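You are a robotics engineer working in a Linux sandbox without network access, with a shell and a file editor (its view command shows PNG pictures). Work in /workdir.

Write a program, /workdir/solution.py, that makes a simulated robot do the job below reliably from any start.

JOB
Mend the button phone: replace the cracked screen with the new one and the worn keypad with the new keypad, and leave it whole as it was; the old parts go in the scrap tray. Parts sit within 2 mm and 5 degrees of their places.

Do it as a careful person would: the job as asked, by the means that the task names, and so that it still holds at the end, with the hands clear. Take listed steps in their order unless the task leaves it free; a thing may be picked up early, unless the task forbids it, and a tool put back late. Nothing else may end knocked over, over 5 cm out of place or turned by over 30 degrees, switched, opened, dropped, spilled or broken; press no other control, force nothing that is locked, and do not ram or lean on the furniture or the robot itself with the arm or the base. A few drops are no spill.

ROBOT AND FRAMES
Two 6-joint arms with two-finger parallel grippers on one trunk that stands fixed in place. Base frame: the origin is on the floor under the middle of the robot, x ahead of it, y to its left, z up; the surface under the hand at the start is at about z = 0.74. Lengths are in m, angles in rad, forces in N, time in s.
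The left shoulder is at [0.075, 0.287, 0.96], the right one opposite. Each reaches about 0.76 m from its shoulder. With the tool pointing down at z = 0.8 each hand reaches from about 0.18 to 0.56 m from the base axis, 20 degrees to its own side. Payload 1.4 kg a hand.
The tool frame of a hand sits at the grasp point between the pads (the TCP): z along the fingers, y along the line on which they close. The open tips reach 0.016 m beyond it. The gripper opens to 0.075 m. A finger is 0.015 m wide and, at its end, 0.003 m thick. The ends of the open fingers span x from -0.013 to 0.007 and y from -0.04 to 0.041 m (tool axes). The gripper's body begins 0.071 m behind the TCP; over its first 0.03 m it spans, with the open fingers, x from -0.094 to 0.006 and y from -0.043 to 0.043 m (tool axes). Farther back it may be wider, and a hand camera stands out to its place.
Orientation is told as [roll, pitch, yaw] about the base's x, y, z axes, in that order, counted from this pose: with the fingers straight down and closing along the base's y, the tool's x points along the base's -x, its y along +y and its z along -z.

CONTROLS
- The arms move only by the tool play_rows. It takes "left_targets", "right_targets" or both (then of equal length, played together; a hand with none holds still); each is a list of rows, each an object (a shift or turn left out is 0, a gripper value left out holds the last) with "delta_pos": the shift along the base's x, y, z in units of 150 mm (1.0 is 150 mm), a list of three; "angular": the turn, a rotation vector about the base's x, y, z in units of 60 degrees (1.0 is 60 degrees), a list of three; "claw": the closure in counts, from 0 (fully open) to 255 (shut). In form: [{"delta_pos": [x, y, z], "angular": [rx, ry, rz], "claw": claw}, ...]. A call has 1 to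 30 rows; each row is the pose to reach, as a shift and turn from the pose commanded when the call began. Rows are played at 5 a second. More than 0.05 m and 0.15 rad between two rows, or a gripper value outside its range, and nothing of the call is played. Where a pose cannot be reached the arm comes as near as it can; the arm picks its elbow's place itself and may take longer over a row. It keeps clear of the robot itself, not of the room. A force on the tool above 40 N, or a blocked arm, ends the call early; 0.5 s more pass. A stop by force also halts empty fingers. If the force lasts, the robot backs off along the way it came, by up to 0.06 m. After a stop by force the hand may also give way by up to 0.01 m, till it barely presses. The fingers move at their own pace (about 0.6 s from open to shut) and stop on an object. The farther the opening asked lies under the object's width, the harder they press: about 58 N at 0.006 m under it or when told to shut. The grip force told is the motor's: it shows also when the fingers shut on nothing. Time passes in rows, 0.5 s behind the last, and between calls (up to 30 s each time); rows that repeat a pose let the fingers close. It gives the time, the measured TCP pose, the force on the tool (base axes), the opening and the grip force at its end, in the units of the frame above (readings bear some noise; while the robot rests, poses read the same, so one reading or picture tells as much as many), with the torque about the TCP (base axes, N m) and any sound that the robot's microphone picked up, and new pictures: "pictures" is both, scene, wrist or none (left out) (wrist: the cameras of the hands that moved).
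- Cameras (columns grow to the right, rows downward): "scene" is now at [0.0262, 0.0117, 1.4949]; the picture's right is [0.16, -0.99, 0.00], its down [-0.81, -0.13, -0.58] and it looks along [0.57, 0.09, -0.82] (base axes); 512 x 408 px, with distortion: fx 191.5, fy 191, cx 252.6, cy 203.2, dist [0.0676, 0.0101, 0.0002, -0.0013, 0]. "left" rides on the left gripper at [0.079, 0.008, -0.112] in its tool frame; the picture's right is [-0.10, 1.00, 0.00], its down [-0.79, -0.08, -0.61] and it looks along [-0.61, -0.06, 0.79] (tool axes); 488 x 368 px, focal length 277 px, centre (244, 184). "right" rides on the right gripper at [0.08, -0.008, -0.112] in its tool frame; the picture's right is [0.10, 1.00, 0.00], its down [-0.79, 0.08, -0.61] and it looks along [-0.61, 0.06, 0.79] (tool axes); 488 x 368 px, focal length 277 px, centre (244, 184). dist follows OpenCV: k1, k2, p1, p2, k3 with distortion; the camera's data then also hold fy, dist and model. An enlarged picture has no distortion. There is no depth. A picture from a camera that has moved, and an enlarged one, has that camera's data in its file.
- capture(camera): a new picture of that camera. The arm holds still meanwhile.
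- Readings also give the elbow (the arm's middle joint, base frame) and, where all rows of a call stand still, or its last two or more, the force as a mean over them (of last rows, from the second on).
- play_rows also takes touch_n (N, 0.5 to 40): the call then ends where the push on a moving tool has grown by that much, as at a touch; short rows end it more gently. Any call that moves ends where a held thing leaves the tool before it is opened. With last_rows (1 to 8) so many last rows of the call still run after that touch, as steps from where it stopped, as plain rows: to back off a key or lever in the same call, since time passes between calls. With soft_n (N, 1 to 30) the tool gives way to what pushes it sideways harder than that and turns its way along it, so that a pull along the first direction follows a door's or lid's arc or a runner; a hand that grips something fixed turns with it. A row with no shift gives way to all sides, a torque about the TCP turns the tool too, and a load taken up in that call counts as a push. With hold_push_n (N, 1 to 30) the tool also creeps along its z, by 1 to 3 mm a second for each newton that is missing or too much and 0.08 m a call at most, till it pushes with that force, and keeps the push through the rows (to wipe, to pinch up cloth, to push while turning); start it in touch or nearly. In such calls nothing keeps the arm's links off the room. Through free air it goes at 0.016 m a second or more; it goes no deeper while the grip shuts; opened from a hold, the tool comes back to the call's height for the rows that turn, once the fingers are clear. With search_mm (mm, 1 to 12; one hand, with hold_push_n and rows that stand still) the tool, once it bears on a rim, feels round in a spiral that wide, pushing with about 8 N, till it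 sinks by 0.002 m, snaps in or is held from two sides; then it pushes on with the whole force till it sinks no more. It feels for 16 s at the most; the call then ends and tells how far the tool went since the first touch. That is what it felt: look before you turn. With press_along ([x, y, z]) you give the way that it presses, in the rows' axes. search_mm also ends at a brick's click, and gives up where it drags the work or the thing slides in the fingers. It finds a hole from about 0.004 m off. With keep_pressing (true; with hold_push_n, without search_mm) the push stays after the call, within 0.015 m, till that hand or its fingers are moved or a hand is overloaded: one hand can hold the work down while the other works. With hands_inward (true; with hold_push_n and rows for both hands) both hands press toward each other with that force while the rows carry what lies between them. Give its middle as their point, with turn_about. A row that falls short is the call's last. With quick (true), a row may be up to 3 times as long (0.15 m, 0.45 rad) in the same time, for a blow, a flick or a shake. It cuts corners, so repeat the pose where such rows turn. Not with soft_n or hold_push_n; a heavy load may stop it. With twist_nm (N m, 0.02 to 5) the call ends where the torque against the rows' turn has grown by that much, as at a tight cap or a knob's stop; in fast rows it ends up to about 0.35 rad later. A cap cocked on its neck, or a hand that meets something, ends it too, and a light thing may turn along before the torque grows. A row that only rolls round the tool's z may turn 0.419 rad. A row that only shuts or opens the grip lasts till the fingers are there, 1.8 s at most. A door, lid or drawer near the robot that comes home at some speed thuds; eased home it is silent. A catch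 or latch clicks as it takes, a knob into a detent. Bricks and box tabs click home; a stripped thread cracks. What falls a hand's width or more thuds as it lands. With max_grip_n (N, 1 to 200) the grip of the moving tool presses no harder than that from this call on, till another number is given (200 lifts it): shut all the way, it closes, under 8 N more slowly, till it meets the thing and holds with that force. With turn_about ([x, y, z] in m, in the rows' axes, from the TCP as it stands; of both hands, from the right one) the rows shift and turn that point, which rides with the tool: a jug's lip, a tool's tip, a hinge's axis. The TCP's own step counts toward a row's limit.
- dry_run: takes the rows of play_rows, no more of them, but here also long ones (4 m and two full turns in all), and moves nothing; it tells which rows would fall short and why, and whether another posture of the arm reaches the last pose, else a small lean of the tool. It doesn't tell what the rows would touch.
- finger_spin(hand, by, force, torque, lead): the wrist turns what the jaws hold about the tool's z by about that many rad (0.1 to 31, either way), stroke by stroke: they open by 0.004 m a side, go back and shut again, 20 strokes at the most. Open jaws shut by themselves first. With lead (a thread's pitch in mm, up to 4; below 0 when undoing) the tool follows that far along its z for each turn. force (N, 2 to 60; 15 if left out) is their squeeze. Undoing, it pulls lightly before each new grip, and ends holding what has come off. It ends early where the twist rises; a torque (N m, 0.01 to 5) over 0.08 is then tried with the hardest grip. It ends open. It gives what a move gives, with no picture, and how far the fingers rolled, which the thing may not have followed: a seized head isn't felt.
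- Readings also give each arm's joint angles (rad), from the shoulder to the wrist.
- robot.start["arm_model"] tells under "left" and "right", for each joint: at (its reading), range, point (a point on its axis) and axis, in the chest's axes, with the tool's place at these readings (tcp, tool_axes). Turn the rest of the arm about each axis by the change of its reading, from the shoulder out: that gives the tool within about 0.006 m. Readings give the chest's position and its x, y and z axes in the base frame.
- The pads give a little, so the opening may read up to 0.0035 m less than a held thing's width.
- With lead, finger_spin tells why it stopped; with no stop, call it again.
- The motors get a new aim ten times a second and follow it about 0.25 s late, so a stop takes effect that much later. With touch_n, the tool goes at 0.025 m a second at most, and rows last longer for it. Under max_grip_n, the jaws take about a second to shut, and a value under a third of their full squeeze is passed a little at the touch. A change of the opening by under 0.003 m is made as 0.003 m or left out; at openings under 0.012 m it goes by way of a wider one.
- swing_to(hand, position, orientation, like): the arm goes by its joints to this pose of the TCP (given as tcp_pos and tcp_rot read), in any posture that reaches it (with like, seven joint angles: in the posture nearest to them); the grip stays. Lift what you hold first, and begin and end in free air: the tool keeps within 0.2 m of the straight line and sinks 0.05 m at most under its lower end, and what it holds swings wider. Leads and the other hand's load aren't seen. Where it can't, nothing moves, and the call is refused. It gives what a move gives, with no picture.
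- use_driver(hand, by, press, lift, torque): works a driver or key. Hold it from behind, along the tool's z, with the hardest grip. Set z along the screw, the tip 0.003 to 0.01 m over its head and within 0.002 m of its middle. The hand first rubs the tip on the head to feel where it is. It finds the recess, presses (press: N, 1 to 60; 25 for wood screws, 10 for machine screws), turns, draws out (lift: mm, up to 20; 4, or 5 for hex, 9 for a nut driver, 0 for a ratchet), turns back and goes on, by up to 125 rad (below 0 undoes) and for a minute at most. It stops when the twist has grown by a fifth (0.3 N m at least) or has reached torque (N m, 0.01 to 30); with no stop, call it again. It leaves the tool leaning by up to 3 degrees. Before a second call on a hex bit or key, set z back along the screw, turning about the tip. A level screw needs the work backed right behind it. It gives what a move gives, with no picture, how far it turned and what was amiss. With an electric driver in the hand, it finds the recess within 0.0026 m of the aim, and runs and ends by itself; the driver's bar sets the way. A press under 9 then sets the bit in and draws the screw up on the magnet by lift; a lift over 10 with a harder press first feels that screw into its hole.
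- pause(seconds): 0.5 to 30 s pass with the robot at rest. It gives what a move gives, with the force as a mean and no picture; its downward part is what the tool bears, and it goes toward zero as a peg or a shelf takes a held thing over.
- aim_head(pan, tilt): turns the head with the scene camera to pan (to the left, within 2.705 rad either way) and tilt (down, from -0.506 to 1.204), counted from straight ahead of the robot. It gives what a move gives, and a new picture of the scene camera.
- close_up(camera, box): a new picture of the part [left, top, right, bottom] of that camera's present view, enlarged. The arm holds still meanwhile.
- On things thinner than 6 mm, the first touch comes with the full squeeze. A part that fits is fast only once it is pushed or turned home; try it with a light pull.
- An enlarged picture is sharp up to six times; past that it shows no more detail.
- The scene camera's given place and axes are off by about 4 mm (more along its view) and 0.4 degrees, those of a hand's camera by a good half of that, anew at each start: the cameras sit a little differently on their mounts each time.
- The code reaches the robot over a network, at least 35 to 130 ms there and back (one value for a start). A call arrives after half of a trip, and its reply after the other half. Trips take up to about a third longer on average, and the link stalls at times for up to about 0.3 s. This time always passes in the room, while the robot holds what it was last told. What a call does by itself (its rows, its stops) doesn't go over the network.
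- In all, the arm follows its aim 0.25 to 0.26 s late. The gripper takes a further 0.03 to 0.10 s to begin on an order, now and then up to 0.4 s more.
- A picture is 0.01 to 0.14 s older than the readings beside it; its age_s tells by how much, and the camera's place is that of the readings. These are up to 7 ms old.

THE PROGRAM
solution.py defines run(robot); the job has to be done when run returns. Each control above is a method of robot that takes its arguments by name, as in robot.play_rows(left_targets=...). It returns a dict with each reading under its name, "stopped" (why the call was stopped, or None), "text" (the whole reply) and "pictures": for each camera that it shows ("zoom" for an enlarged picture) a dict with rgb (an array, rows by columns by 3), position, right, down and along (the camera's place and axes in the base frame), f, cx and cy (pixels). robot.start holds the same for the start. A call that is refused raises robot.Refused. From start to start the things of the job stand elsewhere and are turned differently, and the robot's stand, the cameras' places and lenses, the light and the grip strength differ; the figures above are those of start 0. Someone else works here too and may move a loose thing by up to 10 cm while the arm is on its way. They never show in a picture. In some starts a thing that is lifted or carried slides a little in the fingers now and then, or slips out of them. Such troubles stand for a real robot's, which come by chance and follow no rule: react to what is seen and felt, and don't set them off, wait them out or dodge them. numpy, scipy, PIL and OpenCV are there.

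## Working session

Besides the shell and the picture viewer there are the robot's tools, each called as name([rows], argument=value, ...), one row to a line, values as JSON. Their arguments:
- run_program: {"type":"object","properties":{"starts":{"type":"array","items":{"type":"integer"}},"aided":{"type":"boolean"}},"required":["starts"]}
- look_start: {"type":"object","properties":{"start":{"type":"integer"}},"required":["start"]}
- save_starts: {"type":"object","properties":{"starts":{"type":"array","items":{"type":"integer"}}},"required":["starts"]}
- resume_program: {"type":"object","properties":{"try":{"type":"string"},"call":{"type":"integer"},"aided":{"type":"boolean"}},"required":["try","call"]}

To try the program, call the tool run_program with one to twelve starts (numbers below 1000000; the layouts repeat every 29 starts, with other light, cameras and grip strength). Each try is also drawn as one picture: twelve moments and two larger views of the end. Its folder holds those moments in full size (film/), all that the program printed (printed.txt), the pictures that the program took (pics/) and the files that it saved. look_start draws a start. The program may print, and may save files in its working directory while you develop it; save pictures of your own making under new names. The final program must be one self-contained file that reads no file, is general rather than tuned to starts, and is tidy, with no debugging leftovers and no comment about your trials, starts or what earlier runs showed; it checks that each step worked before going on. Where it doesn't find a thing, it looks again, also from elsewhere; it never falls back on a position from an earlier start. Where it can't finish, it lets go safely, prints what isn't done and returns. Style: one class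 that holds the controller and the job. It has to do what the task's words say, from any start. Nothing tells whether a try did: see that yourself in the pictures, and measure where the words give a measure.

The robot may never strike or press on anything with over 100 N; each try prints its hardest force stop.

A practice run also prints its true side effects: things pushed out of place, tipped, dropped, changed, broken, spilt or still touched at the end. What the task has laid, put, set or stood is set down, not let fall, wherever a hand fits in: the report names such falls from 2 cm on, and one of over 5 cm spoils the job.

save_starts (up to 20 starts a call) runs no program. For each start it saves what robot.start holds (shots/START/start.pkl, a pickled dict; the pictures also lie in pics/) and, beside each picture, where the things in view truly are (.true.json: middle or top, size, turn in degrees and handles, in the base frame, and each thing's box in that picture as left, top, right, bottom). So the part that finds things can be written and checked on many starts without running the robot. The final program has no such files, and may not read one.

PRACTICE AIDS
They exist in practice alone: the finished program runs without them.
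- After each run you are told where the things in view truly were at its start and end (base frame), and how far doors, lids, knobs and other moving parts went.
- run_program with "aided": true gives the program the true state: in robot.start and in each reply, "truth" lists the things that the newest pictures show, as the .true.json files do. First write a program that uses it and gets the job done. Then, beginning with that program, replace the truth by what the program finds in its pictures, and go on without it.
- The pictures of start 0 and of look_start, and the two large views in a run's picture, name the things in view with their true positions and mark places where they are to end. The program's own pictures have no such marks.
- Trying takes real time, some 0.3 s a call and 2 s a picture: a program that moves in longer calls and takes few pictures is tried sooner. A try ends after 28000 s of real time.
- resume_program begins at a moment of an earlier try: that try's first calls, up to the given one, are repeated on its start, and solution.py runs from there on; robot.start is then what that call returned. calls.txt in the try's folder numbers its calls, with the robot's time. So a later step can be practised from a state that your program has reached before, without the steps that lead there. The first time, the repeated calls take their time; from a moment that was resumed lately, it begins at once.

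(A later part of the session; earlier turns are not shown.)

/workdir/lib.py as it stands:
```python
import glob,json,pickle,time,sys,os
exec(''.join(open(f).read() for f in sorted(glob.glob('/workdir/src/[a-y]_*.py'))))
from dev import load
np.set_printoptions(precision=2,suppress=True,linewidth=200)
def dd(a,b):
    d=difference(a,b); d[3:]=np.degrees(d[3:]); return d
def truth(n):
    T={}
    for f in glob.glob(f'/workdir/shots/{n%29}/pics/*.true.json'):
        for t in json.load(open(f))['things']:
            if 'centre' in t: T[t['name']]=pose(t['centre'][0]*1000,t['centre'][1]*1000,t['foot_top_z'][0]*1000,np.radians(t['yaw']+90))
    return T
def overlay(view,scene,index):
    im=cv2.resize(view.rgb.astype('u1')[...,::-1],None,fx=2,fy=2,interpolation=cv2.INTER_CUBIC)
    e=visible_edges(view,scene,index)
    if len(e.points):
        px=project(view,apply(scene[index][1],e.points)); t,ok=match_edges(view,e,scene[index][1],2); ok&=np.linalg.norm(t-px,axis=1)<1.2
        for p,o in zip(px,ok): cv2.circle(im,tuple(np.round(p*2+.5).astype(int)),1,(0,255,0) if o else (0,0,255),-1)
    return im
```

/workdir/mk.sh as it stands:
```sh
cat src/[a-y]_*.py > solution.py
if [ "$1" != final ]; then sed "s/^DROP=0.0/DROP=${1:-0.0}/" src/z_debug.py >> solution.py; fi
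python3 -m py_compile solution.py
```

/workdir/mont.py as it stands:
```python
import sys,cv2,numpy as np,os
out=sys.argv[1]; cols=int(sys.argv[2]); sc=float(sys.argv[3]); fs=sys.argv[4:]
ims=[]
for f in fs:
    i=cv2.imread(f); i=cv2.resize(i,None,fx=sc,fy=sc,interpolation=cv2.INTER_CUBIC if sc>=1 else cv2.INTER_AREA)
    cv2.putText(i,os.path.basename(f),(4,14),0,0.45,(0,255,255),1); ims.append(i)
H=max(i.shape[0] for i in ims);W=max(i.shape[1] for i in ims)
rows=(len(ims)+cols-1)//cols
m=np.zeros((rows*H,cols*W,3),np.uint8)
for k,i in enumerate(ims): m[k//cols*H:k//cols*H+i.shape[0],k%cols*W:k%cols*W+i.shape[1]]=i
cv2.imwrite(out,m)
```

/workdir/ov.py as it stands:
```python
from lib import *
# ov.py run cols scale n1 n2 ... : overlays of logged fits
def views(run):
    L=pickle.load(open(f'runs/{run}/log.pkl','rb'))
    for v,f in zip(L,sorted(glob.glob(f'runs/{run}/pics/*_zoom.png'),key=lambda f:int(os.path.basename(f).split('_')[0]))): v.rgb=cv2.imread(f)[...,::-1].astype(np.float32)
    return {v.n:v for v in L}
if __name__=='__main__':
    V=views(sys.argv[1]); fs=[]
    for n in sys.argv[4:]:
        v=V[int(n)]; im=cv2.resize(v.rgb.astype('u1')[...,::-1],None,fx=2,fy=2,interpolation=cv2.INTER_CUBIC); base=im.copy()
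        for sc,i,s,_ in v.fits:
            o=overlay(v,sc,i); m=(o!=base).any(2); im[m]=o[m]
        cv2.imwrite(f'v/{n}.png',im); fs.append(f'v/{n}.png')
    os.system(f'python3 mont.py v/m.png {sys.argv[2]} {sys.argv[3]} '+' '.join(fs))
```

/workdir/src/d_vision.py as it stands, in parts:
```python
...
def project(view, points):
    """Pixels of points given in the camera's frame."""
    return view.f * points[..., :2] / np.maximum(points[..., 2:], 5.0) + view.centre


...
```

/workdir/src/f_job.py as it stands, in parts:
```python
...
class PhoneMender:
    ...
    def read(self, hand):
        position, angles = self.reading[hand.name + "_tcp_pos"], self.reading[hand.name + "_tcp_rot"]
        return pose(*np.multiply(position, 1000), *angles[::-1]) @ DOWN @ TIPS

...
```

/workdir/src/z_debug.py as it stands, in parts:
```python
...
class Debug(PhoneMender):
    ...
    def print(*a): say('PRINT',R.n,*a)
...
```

View /workdir/v/m.png

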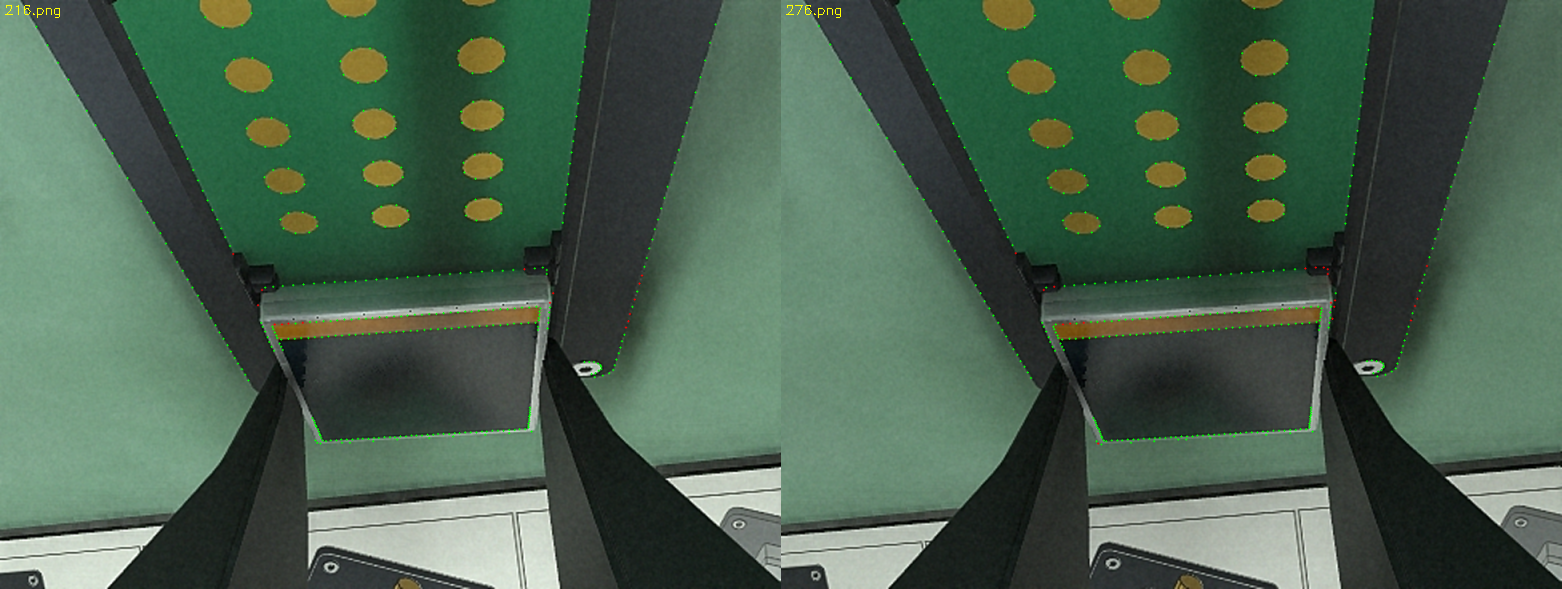

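```bash
cd /workdir && bash mk.sh 0.4 && cat > res.py <<'EOF'
import sys,glob,os
for r in sorted(glob.glob('runs/%s_*'%sys.argv[1]),key=lambda r:int(r.split('start')[1])):
    if os.path.exists(r+'/log.txt'):
        L=open(r+'/log.txt').read().split('\n')
        print(r[5:],'inserts',[sum('insert '+n in l for l in L) for n in('new screen','new keypad','front shell')],'searches',sum('spot o' in l and 'scrap tray' in l for l in L))
EOF
python3 res.py 025
```

```text
025_start24 inserts [1, 1, 1] searches 3
025_start25 inserts [1, 2, 1] searches 3
025_start26 inserts [5, 2, 1] searches 4
025_start28 inserts [1, 1, 1] searches 4
025_start29 inserts [1, 2, 1] searches 3
025_start30 inserts [1, 1, 1] searches 3
```

run_program(starts=[31,32,33,34,35,36], aided=true)

```text
start 31: the program ran to its end; ended at 884 s after 247 calls; force stops 0; side effects: none; picture: runs/026_start31/film.png
truly, at the start (base frame, m): new screen middle [0.522, -0.204, 0.756], turned -88.0 degrees; new keypad middle [0.438, -0.206, 0.757], turned -88.0 degrees; front shell middle [0.47, -0.03, 0.77], turned -90.0 degrees; cracked screen middle [0.496, -0.03, 0.769], turned -90.0 degrees; worn keypad middle [0.444, -0.03, 0.77], turned -90.0 degrees; mend scrap top [0.475, 0.17, 0.744], turned -90.0 degrees; press plate middle [0.445, -0.442, 0.756], turned -90.0 degrees; scrap tray middle [0.475, 0.17, 0.752], turned -90.0 degrees; press base middle [0.445, -0.65, 0.767], turned -90.0 degrees; thumb nut middle [0.547, -0.48, 0.747], turned 0.0 degrees; thumb nut middle [0.547, -0.535, 0.747], turned 0.0 degrees; thumb nut middle [0.547, -0.425, 0.747], turned 0.0 degrees; thumb nut middle [0.547, -0.37, 0.747], turned 0.0 degrees; small parts mat middle [0.48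, -0.205, 0.746], turned -88.0 degrees
truly, at the end (base frame, m): new screen middle [0.522, -0.204, 0.756], turned -88.0 degrees; new keypad middle [0.438, -0.206, 0.757], turned -88.0 degrees; front shell middle [0.452, 0.005, 0.761], turned -88.0 degrees; cracked screen middle [0.496, -0.03, 0.769], turned -90.0 degrees; worn keypad middle [0.444, -0.03, 0.77], turned -90.0 degrees; mend scrap top [0.475, 0.17, 0.744], turned -90.0 degrees; press plate middle [0.445, -0.442, 0.756], turned -90.0 degrees; thumb nut middle [0.547, -0.425, 0.747], turned 0.0 degrees; thumb nut middle [0.547, -0.37, 0.747], turned 0.0 degrees; thumb nut middle [0.547, -0.48, 0.747], turned 0.0 degrees; small parts mat middle [0.48, -0.205, 0.746], turned -88.0 degrees; press base middle [0.445, -0.65, 0.767], turned -90.0 degrees; thumb nut middle [0.547, -0.535, 0.747], turned 0.0 degrees; scrap tray middle [0.475, 0.17, 0.752], turned -90.0 degrees
drop 0.13; 36 the front shell slipped out of the fingers; 63 the front shell was not found; 107 the front shell was not found; 133 the front shell was not found; 159 the front shell was not found; 185 the front shell was not found; 220 the front shell was not found; 246 the front shell was not found; 247 Not done: taking the front shell off; scrapping the cracked screen; scrapping the worn keypad; fitting the new screen; fitting the new keypad; snapping the front shell on; checking that the old parts lie in the tray

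start 32: the program ran to its end; ended at 430 s after 376 calls; force stops 0; side effects: none; picture: runs/026_start32/film.png
truly, at the start (base frame, m): new screen middle [0.55, -0.328, 0.756], turned -110.0 degrees; new keypad middle [0.471, -0.298, 0.757], turned -110.0 degrees; front shell middle [0.47, -0.13, 0.77], turned -90.0 degrees; cracked screen middle [0.496, -0.13, 0.769], turned -90.0 degrees; worn keypad middle [0.444, -0.13, 0.77], turned -90.0 degrees; mend scrap top [0.475, 0.07, 0.744], turned -90.0 degrees; small parts mat middle [0.511, -0.313, 0.746], turned -110.0 degrees; scrap tray middle [0.475, 0.07, 0.752], turned -90.0 degrees; thumb nut middle [0.547, -0.47, 0.747], turned 0.0 degrees; press plate middle [0.445, -0.542, 0.756], turned -90.0 degrees; thumb nut middle [0.547, -0.525, 0.747], turned 0.0 degrees; thumb nut middle [0.547, -0.58, 0.747], turned 0.0 degrees
truly, at the end (base frame, m): new screen middle [0.496, -0.13, 0.769], turned -90.0 degrees; new keypad middle [0.444, -0.13, 0.77], turned -90.0 degrees; front shell middle [0.47, -0.13, 0.77], turned -90.0 degrees; cracked screen middle [0.509, 0.076, 0.747], turned -51.0 degrees; worn keypad middle [0.436, 0.077, 0.748], turned -136.0 degrees; mend scrap top [0.472, 0.073, 0.744], turned -91.0 degrees; press plate middle [0.445, -0.542, 0.756], turned -90.0 degrees; small parts mat middle [0.511, -0.313, 0.746], turned -110.0 degrees; thumb nut middle [0.547, -0.47, 0.747], turned 0.0 degrees; thumb nut middle [0.547, -0.525, 0.747], turned 0.0 degrees; thumb nut middle [0.547, -0.58, 0.747], turned 0.0 degrees; scrap tray middle [0.472, 0.073, 0.752], turned -91.0 degrees
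drop 0.08; 104 the worn keypad slipped out of the fingers; 124 the worn keypad is not where it was; drop 0.14; 305 the front shell slipped out of the fingers; 376 The phone is mended.

start 33: the program ran to its end; ended at 561 s after 469 calls; force stops 0; side effects: none; picture: runs/026_start33/film.png
truly, at the start (base frame, m): new screen middle [0.539, -0.315, 0.756], turned -80.0 degrees; new keypad middle [0.456, -0.329, 0.757], turned -80.0 degrees; front shell middle [0.47, -0.13, 0.77], turned -90.0 degrees; cracked screen middle [0.496, -0.13, 0.769], turned -90.0 degrees; worn keypad middle [0.444, -0.13, 0.77], turned -90.0 degrees; mend scrap top [0.475, 0.07, 0.744], turned -90.0 degrees; scrap tray middle [0.475, 0.07, 0.752], turned -90.0 degrees; press plate middle [0.445, -0.542, 0.756], turned -90.0 degrees; press base middle [0.445, -0.75, 0.767], turned -90.0 degrees; thumb nut middle [0.547, -0.525, 0.747], turned 0.0 degrees; thumb nut middle [0.547, -0.47, 0.747], turned 0.0 degrees; thumb nut middle [0.547, -0.58, 0.747], turned 0.0 degrees; small parts mat middle [0.498, -0.322, 0.746], turned -80.0 degrees; thumb nut middle [0.547, -0.635, 0.747], turned 0.0 degrees
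truly, at the end (base frame, m): new screen middle [0.496, -0.13, 0.769], turned -90.0 degrees; new keypad middle [0.444, -0.13, 0.77], turned -90.0 degrees; front shell middle [0.47, -0.13, 0.77], turned -90.0 degrees; cracked screen middle [0.511, 0.073, 0.747], turned -49.0 degrees; worn keypad middle [0.44, 0.069, 0.748], turned -135.0 degrees; mend scrap top [0.475, 0.07, 0.744], turned -90.0 degrees; press plate middle [0.445, -0.542, 0.756], turned -90.0 degrees; small parts mat middle [0.498, -0.322, 0.746], turned -80.0 degrees; thumb nut middle [0.547, -0.47, 0.747], turned 0.0 degrees; thumb nut middle [0.547, -0.525, 0.747], turned 0.0 degrees; scrap tray middle [0.475, 0.07, 0.752], turned -90.0 degrees
drop 0.62; 113 the worn keypad slipped out of the fingers; 159 the worn keypad is not where it was; 469 The phone is mended.

start 34: the program ran to its end; ended at 592 s after 540 calls; force stops 0; side effects: none; picture: runs/026_start34/film.png
truly, at the start (base frame, m): new screen middle [0.484, -0.294, 0.756], turned -115.0 degrees; new keypad middle [0.408, -0.258, 0.757], turned -115.0 degrees; front shell middle [0.47, -0.13, 0.77], turned -90.0 degrees; cracked screen middle [0.496, -0.13, 0.769], turned -90.0 degrees; worn keypad middle [0.444, -0.13, 0.77], turned -90.0 degrees; mend scrap top [0.475, 0.07, 0.744], turned -90.0 degrees; small parts mat middle [0.446, -0.276, 0.746], turned -115.0 degrees; scrap tray middle [0.475, 0.07, 0.752], turned -90.0 degrees; press plate middle [0.445, -0.542, 0.756], turned -90.0 degrees; thumb nut middle [0.547, -0.47, 0.747], turned 0.0 degrees; thumb nut middle [0.547, -0.525, 0.747], turned 0.0 degrees; thumb nut middle [0.547, -0.58, 0.747], turned 0.0 degrees; thumb nut middle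 [0.547, -0.635, 0.747], turned 0.0 degrees
truly, at the end (base frame, m): new screen middle [0.496, -0.13, 0.769], turned -90.0 degrees; new keypad middle [0.444, -0.13, 0.77], turned -90.0 degrees; front shell middle [0.47, -0.13, 0.77], turned -90.0 degrees; cracked screen middle [0.511, 0.072, 0.747], turned -50.0 degrees; worn keypad middle [0.44, 0.07, 0.748], turned -45.0 degrees; mend scrap top [0.475, 0.07, 0.744], turned -90.0 degrees; small parts mat middle [0.446, -0.276, 0.746], turned -115.0 degrees; press plate middle [0.445, -0.542, 0.756], turned -90.0 degrees; thumb nut middle [0.547, -0.47, 0.747], turned 0.0 degrees; thumb nut middle [0.547, -0.525, 0.747], turned 0.0 degrees; thumb nut middle [0.547, -0.58, 0.747], turned 0.0 degrees
drop 0.56; 33 the front shell slipped out of the fingers; drop 0.09; 128 the cracked screen slipped out of the fingers; drop 0.31; 296 the new keypad slipped out of the fingers; drop 0.23; 467 the front shell slipped out of the fingers; 540 The phone is mended.

start 35: the program ran to its end; ended at 427 s after 369 calls; force stops 0; side effects: none; picture: runs/026_start35/film.png
truly, at the start (base frame, m): new screen middle [0.392, -0.159, 0.756], turned -62.0 degrees; new keypad middle [0.318, -0.198, 0.757], turned -62.0 degrees; front shell middle [0.47, -0.03, 0.77], turned -90.0 degrees; cracked screen middle [0.496, -0.03, 0.769], turned -90.0 degrees; worn keypad middle [0.444, -0.03, 0.77], turned -90.0 degrees; mend scrap top [0.475, 0.17, 0.744], turned -90.0 degrees; small parts mat middle [0.355, -0.178, 0.746], turned -62.0 degrees; scrap tray middle [0.475, 0.17, 0.752], turned -90.0 degrees; press plate middle [0.445, -0.442, 0.756], turned -90.0 degrees; thumb nut middle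 [0.547, -0.37, 0.747], turned 0.0 degrees; thumb nut middle [0.547, -0.425, 0.747], turned 0.0 degrees; leaflet middle [0.673, 0.066, 0.873], turned -89.0 degrees
truly, at the end (base frame, m): new screen middle [0.496, -0.03, 0.769], turned -90.0 degrees; new keypad middle [0.444, -0.03, 0.77], turned -90.0 degrees; front shell middle [0.47, -0.03, 0.77], turned -90.0 degrees; cracked screen middle [0.511, 0.17, 0.747], turned -106.0 degrees; worn keypad middle [0.443, 0.17, 0.748], turned -109.0 degrees; mend scrap top [0.475, 0.17, 0.744], turned -90.0 degrees; press plate middle [0.445, -0.442, 0.756], turned -90.0 degrees; small parts mat middle [0.355, -0.178, 0.746], turned -62.0 degrees; thumb nut middle [0.547, -0.37, 0.747], turned 0.0 degrees; thumb nut middle [0.547, -0.425, 0.747], turned 0.0 degrees; thumb nut middle [0.547, -0.48, 0.747], turned 0.0 degrees; press base middle [0.445, -0.65, 0.767], turned -90.0 degrees; thumb nut middle [0.547, -0.535, 0.747], turned 0.0 degrees; scrap tray middle [0.475, 0.17, 0.752], turned -90.0 degrees
drop 0.47; 260 the front shell slipped out of the fingers; 369 The phone is mended.

start 36: the program ran to its end; ended at 602 s after 470 calls; force stops 0; side effects: none; picture: runs/026_start36/film.png
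truly, at the start (base frame, m): new screen middle [0.544, -0.28, 0.756], turned -105.0 degrees; new keypad middle [0.463, -0.259, 0.757], turned -105.0 degrees; front shell middle [0.47, -0.08, 0.77], turned -90.0 degrees; cracked screen middle [0.496, -0.08, 0.769], turned -90.0 degrees; worn keypad middle [0.444, -0.08, 0.77], turned -90.0 degrees; mend scrap top [0.475, 0.12, 0.744], turned -90.0 degrees; scrap tray middle [0.475, 0.12, 0.752], turned -90.0 degrees; small parts mat middle [0.504, -0.269, 0.746], turned -105.0 degrees; press plate middle [0.445, -0.492, 0.756], turned -90.0 degrees; thumb nut middle [0.547, -0.475, 0.747], turned 0.0 degrees; thumb nut middle [0.547, -0.53, 0.747], turned 0.0 degrees
truly, at the end (base frame, m): new screen middle [0.496, -0.08, 0.769], turned -90.0 degrees; new keypad middle [0.444, -0.08, 0.77], turned -90.0 degrees; front shell middle [0.416, 0.005, 0.744], turned 93.0 degrees; cracked screen middle [0.508, 0.121, 0.747], turned -111.0 degrees; worn keypad middle [0.445, 0.128, 0.748], turned -41.0 degrees; mend scrap top [0.475, 0.121, 0.744], turned -90.0 degrees; press plate middle [0.445, -0.492, 0.756], turned -90.0 degrees; small parts mat middle [0.504, -0.269, 0.746], turned -105.0 degrees; thumb nut middle [0.547, -0.42, 0.747], turned 0.0 degrees; thumb nut middle [0.547, -0.475, 0.747], turned 0.0 degrees; thumb nut middle [0.547, -0.53, 0.747], turned 0.0 degrees; thumb nut middle [0.547, -0.585, 0.747], turned 0.0 degrees; press base middle [0.445, -0.7, 0.767], turned -90.0 degrees; scrap tray middle [0.475, 0.121, 0.752], turned -90.0 degrees
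drop 0.66; 73 the cracked screen slipped out of the fingers; 112 the cracked screen is not where it was; drop 0.39; 225 the new screen slipped out of the fingers; drop 0.34; 323 the new keypad slipped out of the fingers; drop 0.63; 398 the front shell slipped out of the fingers; 408 the front shell is not where it was; 418 the front shell is not where it was; 428 the front shell is not where it was; 438 the front shell is not where it was; 448 the front shell is not where it was; 458 the front shell is not where it was; 468 the front shell is not where it was; 470 Not done: snapping the front shell on; checking that the old parts lie in the tray
```

```bash
cd /workdir && ls runs/026_start31/pics | head -30; sed -n '/PRINT 36/,/PRINT 63/p' runs/026_start31/log.txt | cut -c1-170; sed -n '/PRINT 398/,/PRINT 418/p' runs/026_start36/log.txt | cut -c1-170; python3 - <<'EOF'
from ov import *
for r,n in(('026_start31',45),('026_start36',405)):
    V=views(r); print([k for k in V if n-12<k<n+12]); v=V[min(k for k in V if k>n)]; print(v.truth['front shell'])
EOF
```

```text
000_left.json
000_left.png
000_right.json
000_right.png
000_scene.json
000_scene.png
003_scene.json
003_scene.png
004_zoom.json
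004_zoom.png
005_zoom.json
005_zoom.png
006_scene.json
006_scene.png
007_zoom.json
007_zoom.png
008_zoom.json
008_zoom.png
012_zoom.json
012_zoom.png
015_zoom.json
015_zoom.png
019_zoom.json
019_zoom.png
027_zoom.json
027_zoom.png
036_zoom.json
036_zoom.png
045_scene.json
045_scene.png
PRINT 36 Mishap: the front shell slipped out of the fingers
  spot o41 scrap tray True [1.91] [ 0.0 -0.0  0.0  0.0  0.0  0.0] 
  spot o41 parts mat True [1.89] [-0.2 -0.0  0.0  0.0  0.0  0.1] 
  spot o41 new screen True [1.92] [ 0.0 -0.0  0.0 -0.1 -0.0  0.0] 
  spot o41 new keypad True [1.71] [ 0.6 -0.3 -1.0  0.3 -0.4 -0.0] 
  spot o41 front shell False [0.81, 0.95]  
  spot o41 front shell False [0.81, 1.04]  
  spot o41 front shell False [0.72]  
  spot 44 front shell False [0.75, 0.94]  
  spot 47 front shell False [0.75, 0.94]  
  spot 50 front shell False [0.51, 0.65]  
  spot 53 front shell False [0.28, 0.33]  
  spot 56 front shell False [0.54, 0.62]  
  spot 60 front shell False [0.63, 0.61]  
  spot 63 front shell False [0.62, 0.56]  
PRINT 63 Mishap: the front shell was not found
PRINT 398 Mishap: the front shell slipped out of the fingers
  spot o403 scrap tray True [1.73] [ 0.0 -0.0  0.0  0.0  0.0 -0.0] 
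  spot o403 parts mat True [1.9] [-0.0 -0.1  0.0  0.0  0.0  0.1] 
  spot o403 cracked screen True [1.63] [-0.0 -0.0  0.0 -0.0 -0.0  0.0] 
  spot o403 worn keypad False [0.64, 0.75, 0.59]  
  spot o403 front shell False [0.5, 0.59]  
  spot o403 front shell True [1.55, 1.54] [ -1.2  55.4 -53.5   0.8  -0.0   2.7] 
GRIP 403 front shell [408.2   3.7 741.2  -0.2   1.2   2.4] right [0.0, 0.18, 0.0] z 2.9 open 18 cost 0.2 0s
  spot 406 front shell True [1.12, 1.16] [-7.7  2.3  6.0 -2.1 10.0 -0.6] 
GRIP 406 front shell [400.4   6.1 747.2  -2.1  11.2   1.8] right [0.0, 0.3, 0.0] z 3.6 open 18 cost 0.3 0s
  settle [-0.5 -0.4  0.9  0.1 -0.1  0.0] 0 [-0.5 -0.4  0.9  0.1 -0.1  0.0]
  sight FAIL 408 front shell 0.42
PRINT 408 Mishap: the front shell is not where it was
  spot o413 scrap tray True [1.73] [-0.0  0.0  0.0  0.0  0.0  0.0] 
  spot o413 parts mat True [1.9] [ 0.0 -0.0  0.0  0.0  0.0  0.0] 
  spot o413 cracked screen True [1.64] [-0.0  0.0 -0.0 -0.0  0.0 -0.0] 
  spot o413 worn keypad False [0.67, 0.75, 0.65]  
  spot o413 front shell True [1.41, 1.53] [ 6.7 -2.4 -4.1  1.5 -9.7  0.6] 
GRIP 413 front shell [407.2   3.7 743.1  -0.8   1.5   2.4] right [0.0, 0.18, 0.0] z 2.9 open 18 cost 2.2 0s
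  spot 416 front shell True [1.05, 1.13] [-7.5  2.6  5.1 -1.8 10.2 -0.9] 
GRIP 416 front shell [399.7   6.2 748.2  -2.4  11.7   1.5] right [0.0, 0.3, 0.0] z 3.6 open 18 cost 2.3 0s
  settle [ 0.5 -0.8  0.9 -0.2 -0.1  0.2] 0 [ 0.5 -0.8  0.9 -0.2 -0.1  0.2]
  sight FAIL 418 front shell 0.41
PRINT 418 Mishap: the front shell is not where it was
[40, 41, 44, 47, 50, 53, 56]
{'name': 'front shell', 'centre': [0.452, 0.005, 0.761], 'size': [0.05, 0.118, 0.008], 'yaw': -88.0, 'tilt': 47, 'foot_top_z': [0.74, 0.782]}
[402, 403, 406, 408, 412, 413, 416]
{'name': 'front shell', 'centre': [0.416, 0.005, 0.744], 'size': [0.05, 0.118, 0.008], 'yaw': 93.0, 'tilt': 180, 'foot_top_z': [0.74, 0.748]}
```

```bash
cd /workdir && python3 ov.py 026_start31 2 0.7 41 44 && cp v/41.png v/a.png && cp v/44.png v/b.png && python3 ov.py 026_start36 2 0.7 403 406 && python3 mont.py v/m.png 2 0.7 v/a.png v/b.png v/403.png v/406.png
```

```text
(no output)
```

View /workdir/v/m.png

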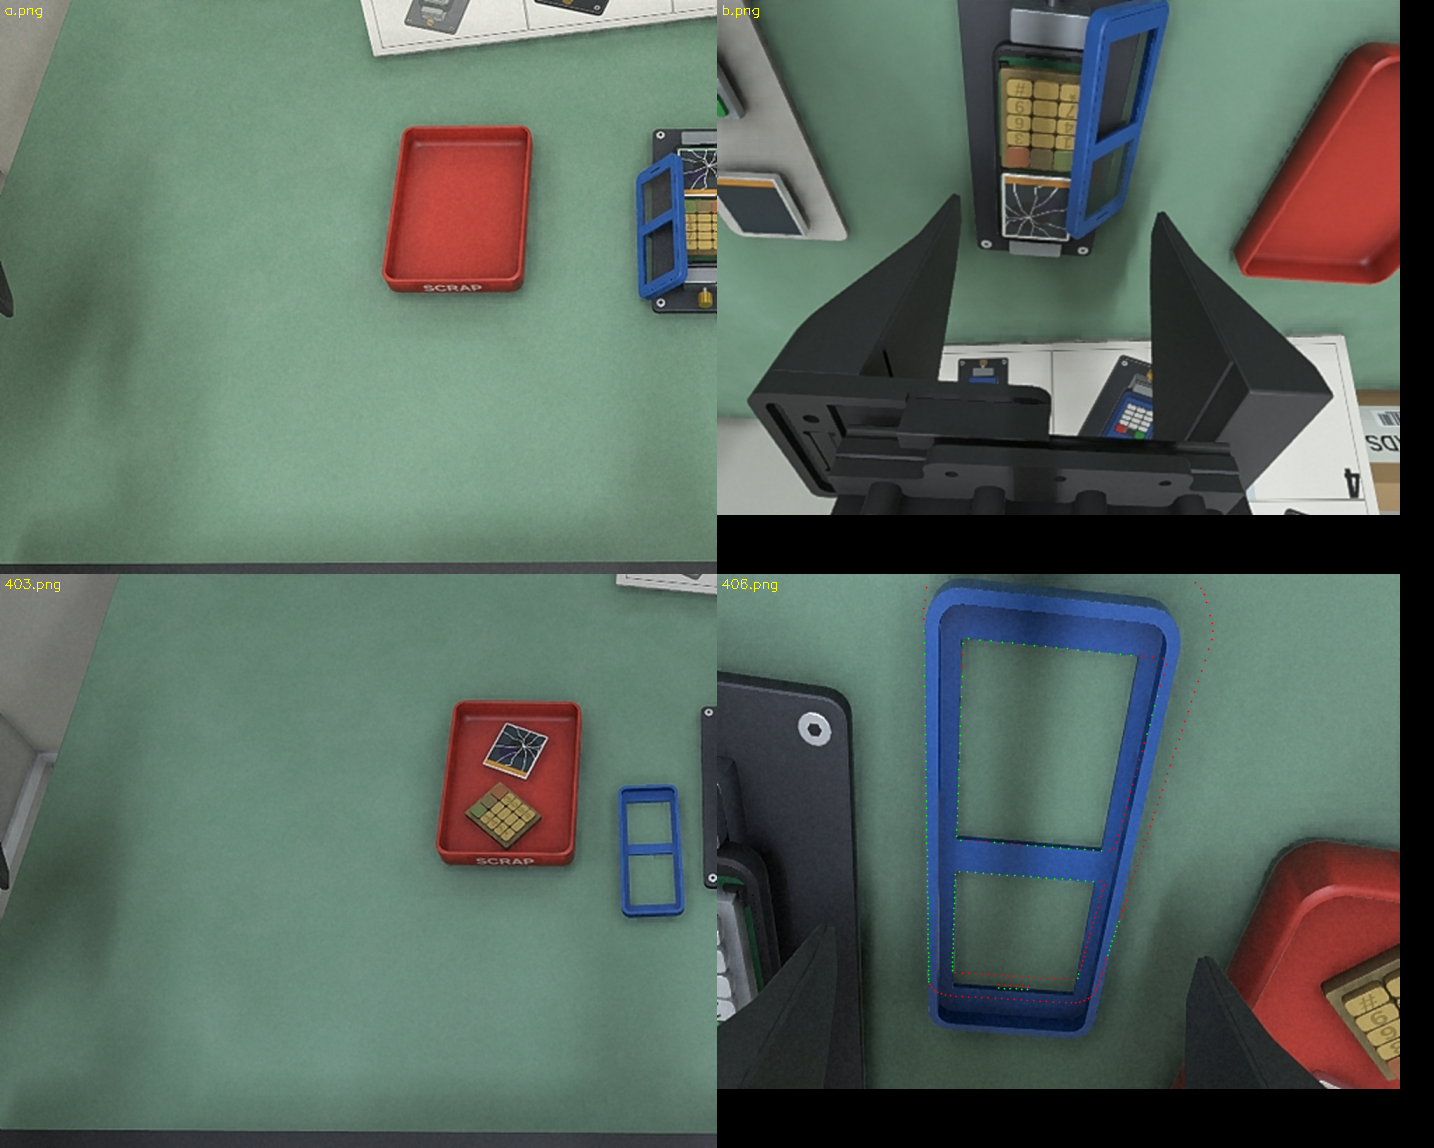

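```bash
cd /workdir && f(){ sed -n "/PRINT $2/,/PRINT $3/p" runs/$1/log.txt | grep -v "tray True\|mat True\|spot o.*new \|spot o.*shell" | cut -c1-150; echo; }; f 026_start32 104 124; f 026_start33 113 159; f 026_start36 73 112
```

```text
PRINT 104 Mishap: the worn keypad slipped out of the fingers
  spot o109 cracked screen True [1.59] [-0.1 -3.3 -4.0  0.7  1.8  0.6] 
  spot o109 worn keypad True [1.46, 1.49, 1.49] [  1.7  -0.6 -25.2  -0.3  -5.2  -0.7] 
GRIP 109 worn keypad [ 435.4 -118.1  768.1   -1.3   -3.0    2.7] right [0.0, 0.36, 0.0] z 3.4 open 18 cost 0.4 0s
  sight 112 phone 0.98 [-0.0  0.4 -0.3  0.1  0.0  0.0]
  spot 113 worn keypad False [1.22, 1.24, 1.32]  
  spot o118 cracked screen True [1.63] [-0.0 -0.0  0.0  0.0 -0.0 -0.0] 
  spot o118 worn keypad True [1.47, 1.5, 1.44] [0.0 0.0 0.0 0.2 0.1 0.1] 
GRIP 118 worn keypad [ 435.4 -118.1  768.1   -1.1   -2.9    2.9] right [0.0, 0.36, 0.0] z 3.4 open 18 cost 0.4 0s
  sight 121 phone 0.98 [ 0.0  0.5 -0.1  0.1 -0.1  0.0]
  spot 122 worn keypad True [1.21, 1.27, 1.33] [ 0.3  1.0  0.5  0.1 17.0  0.8] 
GRIP 122 worn keypad [ 435.7 -117.1  768.6   -0.5   14.1    3.9] right [0.0, 0.36, 0.0] z 3.4 open 18 cost 0.4 0s
  settle [-0.5 -0.5  1.0 -0.1  0.0 -0.1] 0 [-0.5 -0.5  1.0 -0.1  0.0 -0.1]
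  sight FAIL 124 worn keypad 0.46
PRINT 124 Mishap: the worn keypad is not where it was

PRINT 113 Mishap: the worn keypad slipped out of the fingers
  spot o118 cracked screen True [1.53, 1.56] [ 0.2 -4.2 -1.9 -0.1  3.7  1.3] 
  spot o118 worn keypad True [1.33, 1.4, 1.01] [  2.6  -2.9 -49.5   0.2   2.4 -21.7] 
GRIP 118 worn keypad [428.7  -7.4 741.9   0.5   3.8   6.1] left [3.0, 0.24, 0.0] z 2.7 open 18 cost 0.8 0s
  sight 122 phone 0.95 [  5.5 -17.3   6.5  -2.2  -0.7  -1.5]
 calib left 0.52 [ 1.0 -0.2 -2.5 -0.0 -0.0  0.1] [-4.9 13.6 -5.6  2.2  0.7  1.5]
  spot 125 worn keypad False [0.62, 1.12, 0.71]  
  spot o130 cracked screen True [1.55] [-0.0  0.0 -0.0  0.0 -0.0 -0.0] 
  spot o130 worn keypad True [1.62] [ 0.6 -0.2 -1.0 -1.4 -0.1 -0.3] 
GRIP 130 worn keypad [429.3  -7.6 740.9  -0.9   3.8   5.8] right [1.0, 0.36, 0.0] z 3.4 open 10 cost 1.1 0s
  spot 133 worn keypad True [1.28, 1.17, 1.44] [-5.2  0.9  1.6  2.8 -2.5 -0.1] 
GRIP 133 worn keypad [424.0  -6.7 742.5   1.8   1.2   5.8] left [3.0, 0.24, 0.0] z 2.7 open 18 cost 0.8 0s
  spot 138 worn keypad False [0.7, 1.14, 0.69]  
  spot o143 cracked screen True [1.54, 1.57] [-0.7 -0.1  1.0  0.1  0.2  0.1] 
  spot o143 worn keypad True [1.63] [ 5.2 -0.9 -1.6 -3.2  2.7  0.0] 
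GRIP 143 worn keypad [429.3  -7.6 740.9  -1.2   4.0   5.8] left [3.0, 0.24, 0.0] z 4.0 open 18 cost 1.2 0s
  spot 146 worn keypad False [0.67, 1.09, 0.71]  
  spot o151 cracked screen True [1.54, 1.58] [-0.0 -0.0  0.0 -0.0  0.0  0.0] 
  spot o151 worn keypad True [1.61] [-0.0 -0.0 -0.0 -0.0 -0.1 -0.1] 
GRIP 151 worn keypad [429.2  -7.7 740.9  -1.2   4.0   5.7] left [3.0, 0.24, 0.0] z 4.0 open 18 cost 1.2 0s
  spot 154 worn keypad False [0.66, 1.1, 0.67]  
  spot o159 cracked screen True [1.54, 1.58] [ 0.0  0.0 -0.0  0.1  0.0 -0.0] 
  spot o159 worn keypad True [1.61] [-0.1  0.0  0.0 -0.1  0.3  0.1] 
GRIP 159 worn keypad [429.2  -7.6 740.9  -1.3   4.3   5.7] left [3.0, 0.24, 0.0] z 4.0 open 18 cost 1.2 0s
PRINT 159 Mishap: the worn keypad is not where it was

PRINT 73 Mishap: the cracked screen slipped out of the fingers
  spot o78 cracked screen False [0.51, 0.67, 0.61]  
  spot o78 cracked screen True [1.71] [-17.6 -11.4 -57.1  -1.1   0.8  12.9] 
GRIP 78 cracked screen [481.5  40.4 739.8  -0.8   1.3  -1.7] left [3.0, 0.3, 0.0] z 3.0 open 18 cost 0.8 0s
  spot 81 cracked screen True [1.0, 1.38, 0.15] [-0.2 -0.2  2.2 17.3  1.0 -3.2] 
GRIP 81 cracked screen [481.3  40.2 742.0  16.5   2.6  -4.8] left [3.0, 0.54, 0.0] z 4.4 open 18 cost 1.1 0s
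  settle [ 0.0 -0.3  2.2 -0.1 -0.1  0.1] 0 [ 0.0 -0.3  2.2 -0.1 -0.1  0.1]
  sight 83 cracked screen 0.61 [-0.3 -1.1 -1.7 -1.0  0.6 -1.4]
  settle [-0.3 -1.3  3.1  0.1  0.0 -0.0] 8 [ 0.3 -0.4  1.2  0.8 -0.6  0.1]
  sight 93 cracked screen 0.61 [-0.4 -3.1 -2.8  1.3  1.5 -0.8]
  settle [ 0.7  2.8  4.2 -0.5 -2.2  0.9] 6 [-0.3  0.5  0.1 -1.5 -1.9  0.4]
  sight 100 cracked screen 0.62 [-0.2 -1.3  0.2 -0.3 -0.7 -0.8]
  settle [ 0.0  1.8 -0.2 -1.2 -1.2  1.2] 7 [-0.1 -0.1 -0.0 -2.0 -1.2  0.4]
  sight 108 cracked screen 0.60 [ 0.4  0.3 -0.1 -0.1 -0.1 -0.3]
  sight FAIL 112 cracked screen 0.47
PRINT 112 Mishap: the cracked screen is not where it was
```

```bash
cd /workdir && python3 ov.py 026_start32 2 0.7 122 && cp v/122.png v/a.png && python3 ov.py 026_start33 2 0.7 122 125 133 && python3 ov.py 026_start36 2 0.7 81 93 && python3 mont.py v/m.png 3 0.55 v/a.png v/122.png v/125.png v/133.png v/81.png v/93.png; python3 - <<'EOF'
from ov import *
for r,n,k in(('026_start32',122,'worn keypad'),('026_start33',125,'worn keypad'),('026_start36',81,'cracked screen')): print(views(r)[n].truth[k])
EOF
grep -h calib runs/02[4-6]*/log.txt
```

```text
{'name': 'worn keypad', 'centre': [0.439, -0.118, 0.772], 'size': [0.041, 0.05, 0.009], 'yaw': -86.0, 'tilt': 4, 'foot_top_z': [0.766, 0.778]}
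{'name': 'worn keypad', 'centre': [0.439, -0.008, 0.744], 'size': [0.041, 0.05, 0.009], 'yaw': -84.0, 'tilt': 0, 'foot_top_z': [0.74, 0.749]}
{'name': 'cracked screen', 'centre': [0.485, 0.042, 0.743], 'size': [0.041, 0.046, 0.005], 'yaw': -91.0, 'tilt': 0, 'foot_top_z': [0.74, 0.745]}
 calib left 0.76 [ 1.7 -0.1 -0.3 -0.1  0.0 -0.0] [-2.8 -1.1  0.2 -1.4 -1.2  5.3]
 calib right 0.78 [ 0.3  0.3 -1.0 -0.1 -0.0  0.1] [-3.1 -2.1 -2.0  2.0  0.6 -1.4]
 calib right 0.82 [-1.3  0.8  2.6 -0.1 -0.1  0.2] [-1.9 -0.5  1.7  1.3 -2.2 -3.2]
 calib left 0.70 [-1.5  0.4  1.2 -0.0  0.0 -0.1] [-0.3  2.7 -4.8  1.3  0.8 -2.0]
 calib left 0.72 [-2.0 -0.7 -0.3 -0.1  0.0  0.1] [-4.9  8.4 -1.0  0.8  1.4 -0.2]
 calib right 0.54 [-1.1 -0.8 -3.4 -0.0 -0.0  0.1] [-5.4 -7.6 -4.8 -0.4  2.2  1.8]
 calib left 0.74 [-2.9  1.9 -2.7 -0.1  0.0  0.0] [ 3.4  5.5  0.5 -3.0 -0.0  0.1]
 calib right 0.67 [-0.2  2.8 -0.1 -0.0  0.0 -0.1] [ 6.7 -6.7 -4.7 -2.1  2.8 -1.9]
 calib right 0.88 [ 0.8 -1.5  3.9 -0.1 -0.1  0.1] [ -4.2 -10.8  -0.5  -0.9  -0.4  -0.4]
 calib left 0.78 [ 0.5 -3.5  0.2 -0.1  0.0  0.0] [-2.0  3.0 -4.6  2.7  1.1 -0.3]
 calib left 0.76 [ 1.6 -0.6  2.3 -0.0  0.0  0.1] [ 3.1 10.2 -0.4  4.0 -0.3 -2.9]
 calib left 0.76 [-2.3  1.1 -1.2 -0.1  0.0  0.0] [ 0.8 -2.1 -1.3  2.6  1.5 -0.0]
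 calib right 0.77 [ 2.0  3.0 -0.2 -0.1 -0.0  0.1] [ 2.5  9.0  1.1  1.3 -2.4 -2.3]
 calib left 0.72 [-0.3  0.8 -9.8 -0.1 -0.0  0.1] [ 4.2  3.3 -1.3  0.2 -1.8  3.0]
 calib right 0.79 [ 0.1  2.2  0.4 -0.1 -0.0 -0.1] [-5.3 13.4  2.0  2.2 -1.8 -2.2]
 calib left 0.78 [ 0.5 -0.2 -0.6 -0.1 -0.0  0.3] [-4.4 13.3 -1.2 -1.2  1.1 -0.2]
 calib right 0.81 [ 1.3 -0.7 -0.7 -0.1 -0.0 -0.1] [-1.9 -8.9  0.2 -0.1 -0.1  2.4]
 calib right 0.73 [-2.0  2.6 -5.0 -0.1 -0.0 -0.0] [-2.4 -2.3  0.2 -1.5 -0.5  2.8]
 calib right 0.76 [ 0.5  1.8 -0.7 -0.1 -0.0 -0.1] [-8.2  0.7  0.9 -1.9 -1.0  2.9]
 calib left 0.52 [ 1.0 -0.2 -2.5 -0.0 -0.0  0.1] [-4.9 13.6 -5.6  2.2  0.7  1.5]
 calib right 0.85 [ 0.9 -0.7 -2.3 -0.1 -0.0 -0.1] [-3.4 -6.4  0.5 -2.2 -0.0  2.6]
 calib right 0.83 [-0.0  0.2  1.3 -0.1 -0.0  0.0] [ -9.2 -12.0  -2.9  -1.7   2.8  -2.0]
 calib left 0.80 [-0.4  0.2  1.7 -0.1  0.0  0.0] [-10.0  -1.6  -0.4  -0.8  -1.1  -1.0]
 calib right 0.78 [-1.8 -0.4 -2.5 -0.1 -0.0 -0.1] [-5.8 -5.1 -0.4  0.6  0.5  0.6]
 calib left 0.53 [ 1.2  0.8 -0.0 -0.0  0.0 -0.1] [-3.4  4.6 -4.2  1.4 -0.1  0.3]
```

View /workdir/v/m.png

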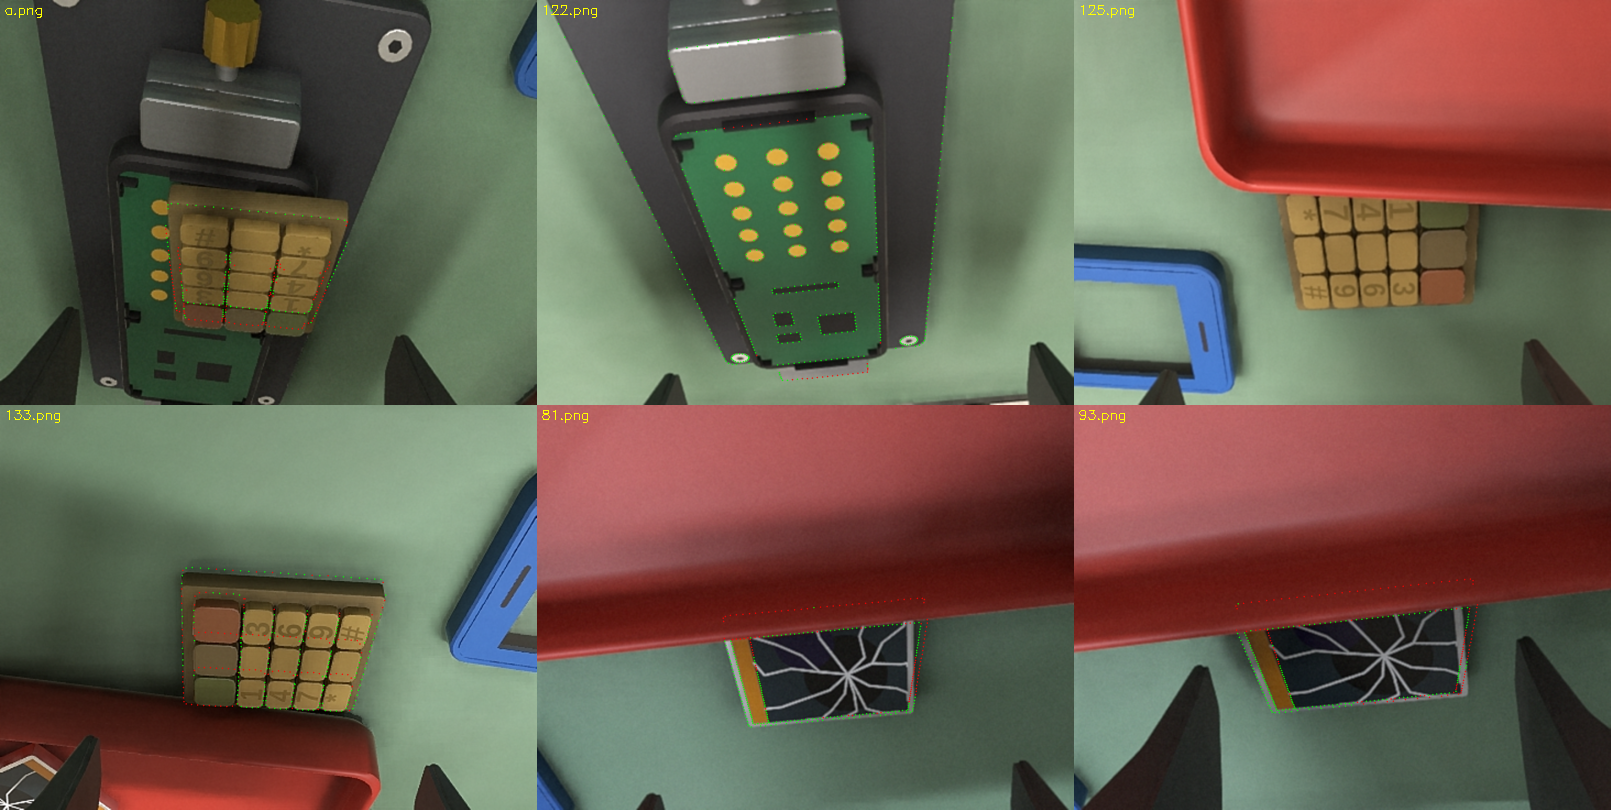

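```bash
cd /workdir && grep -B1 "calib" runs/02[4-6]*/log.txt | grep -B1 -- "-9.8\|0.54\|0.53\|-5.0" | cut -c1-120; cat > t11.py <<'EOF'
from ov import *
# finger calibration overlay
fs=[]
for a in sys.argv[1:]:
    r,n=a.split(':'); v=views(r)[int(n)]
    im=cv2.resize(v.rgb.astype('u1')[...,::-1],None,fx=2,fy=2,interpolation=cv2.INTER_CUBIC)
    for p in v.fingers[:2]:
        h=cv2.convexHull(np.round(project(v,p)*2+.5).astype(np.int32)); cv2.polylines(im,[h],True,(0,0,255),1)
    cv2.imwrite('v/%s_%s.png'%(r,n),im); fs.append('v/%s_%s.png'%(r,n))
os.system('python3 mont.py v/m.png 2 0.75 '+' '.join(fs))
EOF
```

```text
runs/024_start23/log.txt-  sight 127 phone 1.00 [ 8.5  7.1  6.2  0.4 -2.2 -1.8]
runs/024_start23/log.txt: calib right 0.54 [-1.1 -0.8 -3.4 -0.0 -0.0  0.1] [-5.4 -7.6 -4.8 -0.4  2.2  1.8]
--
--
runs/025_start29/log.txt-  sight 11 phone 0.97 [-5.6 -9.8 -2.1 -1.3  2.4  2.3]
--
runs/025_start29/log.txt-  sight 46 phone 0.89 [-6.9 -4.8  0.6 -0.2  1.8 -3.0]
runs/025_start29/log.txt: calib left 0.72 [-0.3  0.8 -9.8 -0.1 -0.0  0.1] [ 4.2  3.3 -1.3  0.2 -1.8  3.0]
--
runs/026_start32/log.txt-  sight 11 phone 0.96 [ 1.9  2.7 -0.4  1.5  0.5 -2.8]
runs/026_start32/log.txt: calib right 0.73 [-2.0  2.6 -5.0 -0.1 -0.0 -0.0] [-2.4 -2.3  0.2 -1.5 -0.5  2.8]
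--
runs/026_start36/log.txt-  sight 52 phone 0.92 [ 3.2 -6.6  4.3 -1.4  0.1 -0.3]
runs/026_start36/log.txt: calib left 0.53 [ 1.2  0.8 -0.0 -0.0  0.0 -0.1] [-3.4  4.6 -4.2  1.4 -0.1  0.3]
```

```bash
cd /workdir && python3 t11.py 024_start23:127 025_start29:46 026_start32:11 026_start36:52; grep -h "picked\|GRIP" runs/025_start29/log.txt | cut -c1-130 | awk 'NR%3!=1'
```

```text
GRIP 14 front shell [473.4 -25.6 766.0   0.0   0.0   0.2] right [0.0, 0.3, 0.0] z 3.6 open 18 cost 0.3 0s
 picked 28 w 49.0 corner [-3.2  0.1  1.0] [ -0.0 -17.8  -0.2]
GRIP 49 cracked screen [499.4 -25.5 766.0   0.0   0.0   0.2] left [0.0, 0.54, 0.0] z 4.4 open 18 cost 0.6 0s
 picked 64 w 40.3 corner [-2.3 -0.0  0.6] [ -0.4 -31.4  -0.2]
GRIP 85 worn keypad [447.4 -25.7 766.0   0.0   0.0   0.2] left [0.0, 0.36, 0.0] z 3.4 open 18 cost 0.4 0s
 picked 110 w 39.9 corner [-2.4 -0.0  1.3] [  0.1 -20.8   0.0]
GRIP 135 new screen [ 490.3 -207.6  751.3    0.4    0.9  -33.9] right [0.0, 0.36, 0.0] z 3.4 open 18 cost 0.4 0s
 picked 155 w 40.3 corner [-3.0 -0.0  1.0] [ -1.7 -20.9   0.4]
GRIP 183 new keypad [ 420.9 -163.6  753.3    0.5    1.0  -34.3] right [0.0, 0.18, 0.0] z 2.3 open 18 cost 0.2 0s
 picked 194 w 40.3 corner [-4.3  0.1  0.5] [  0.4 -10.8   0.1]
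GRIP 239 front shell [339.8  65.0 740.5  -0.4  -0.8   0.2] right [0.0, 0.3, 0.0] z 3.6 open 18 cost 0.3 0s
 picked 253 w 49.0 corner [-4.0  0.1  1.7] [  0.2 -17.3  -0.2]
```

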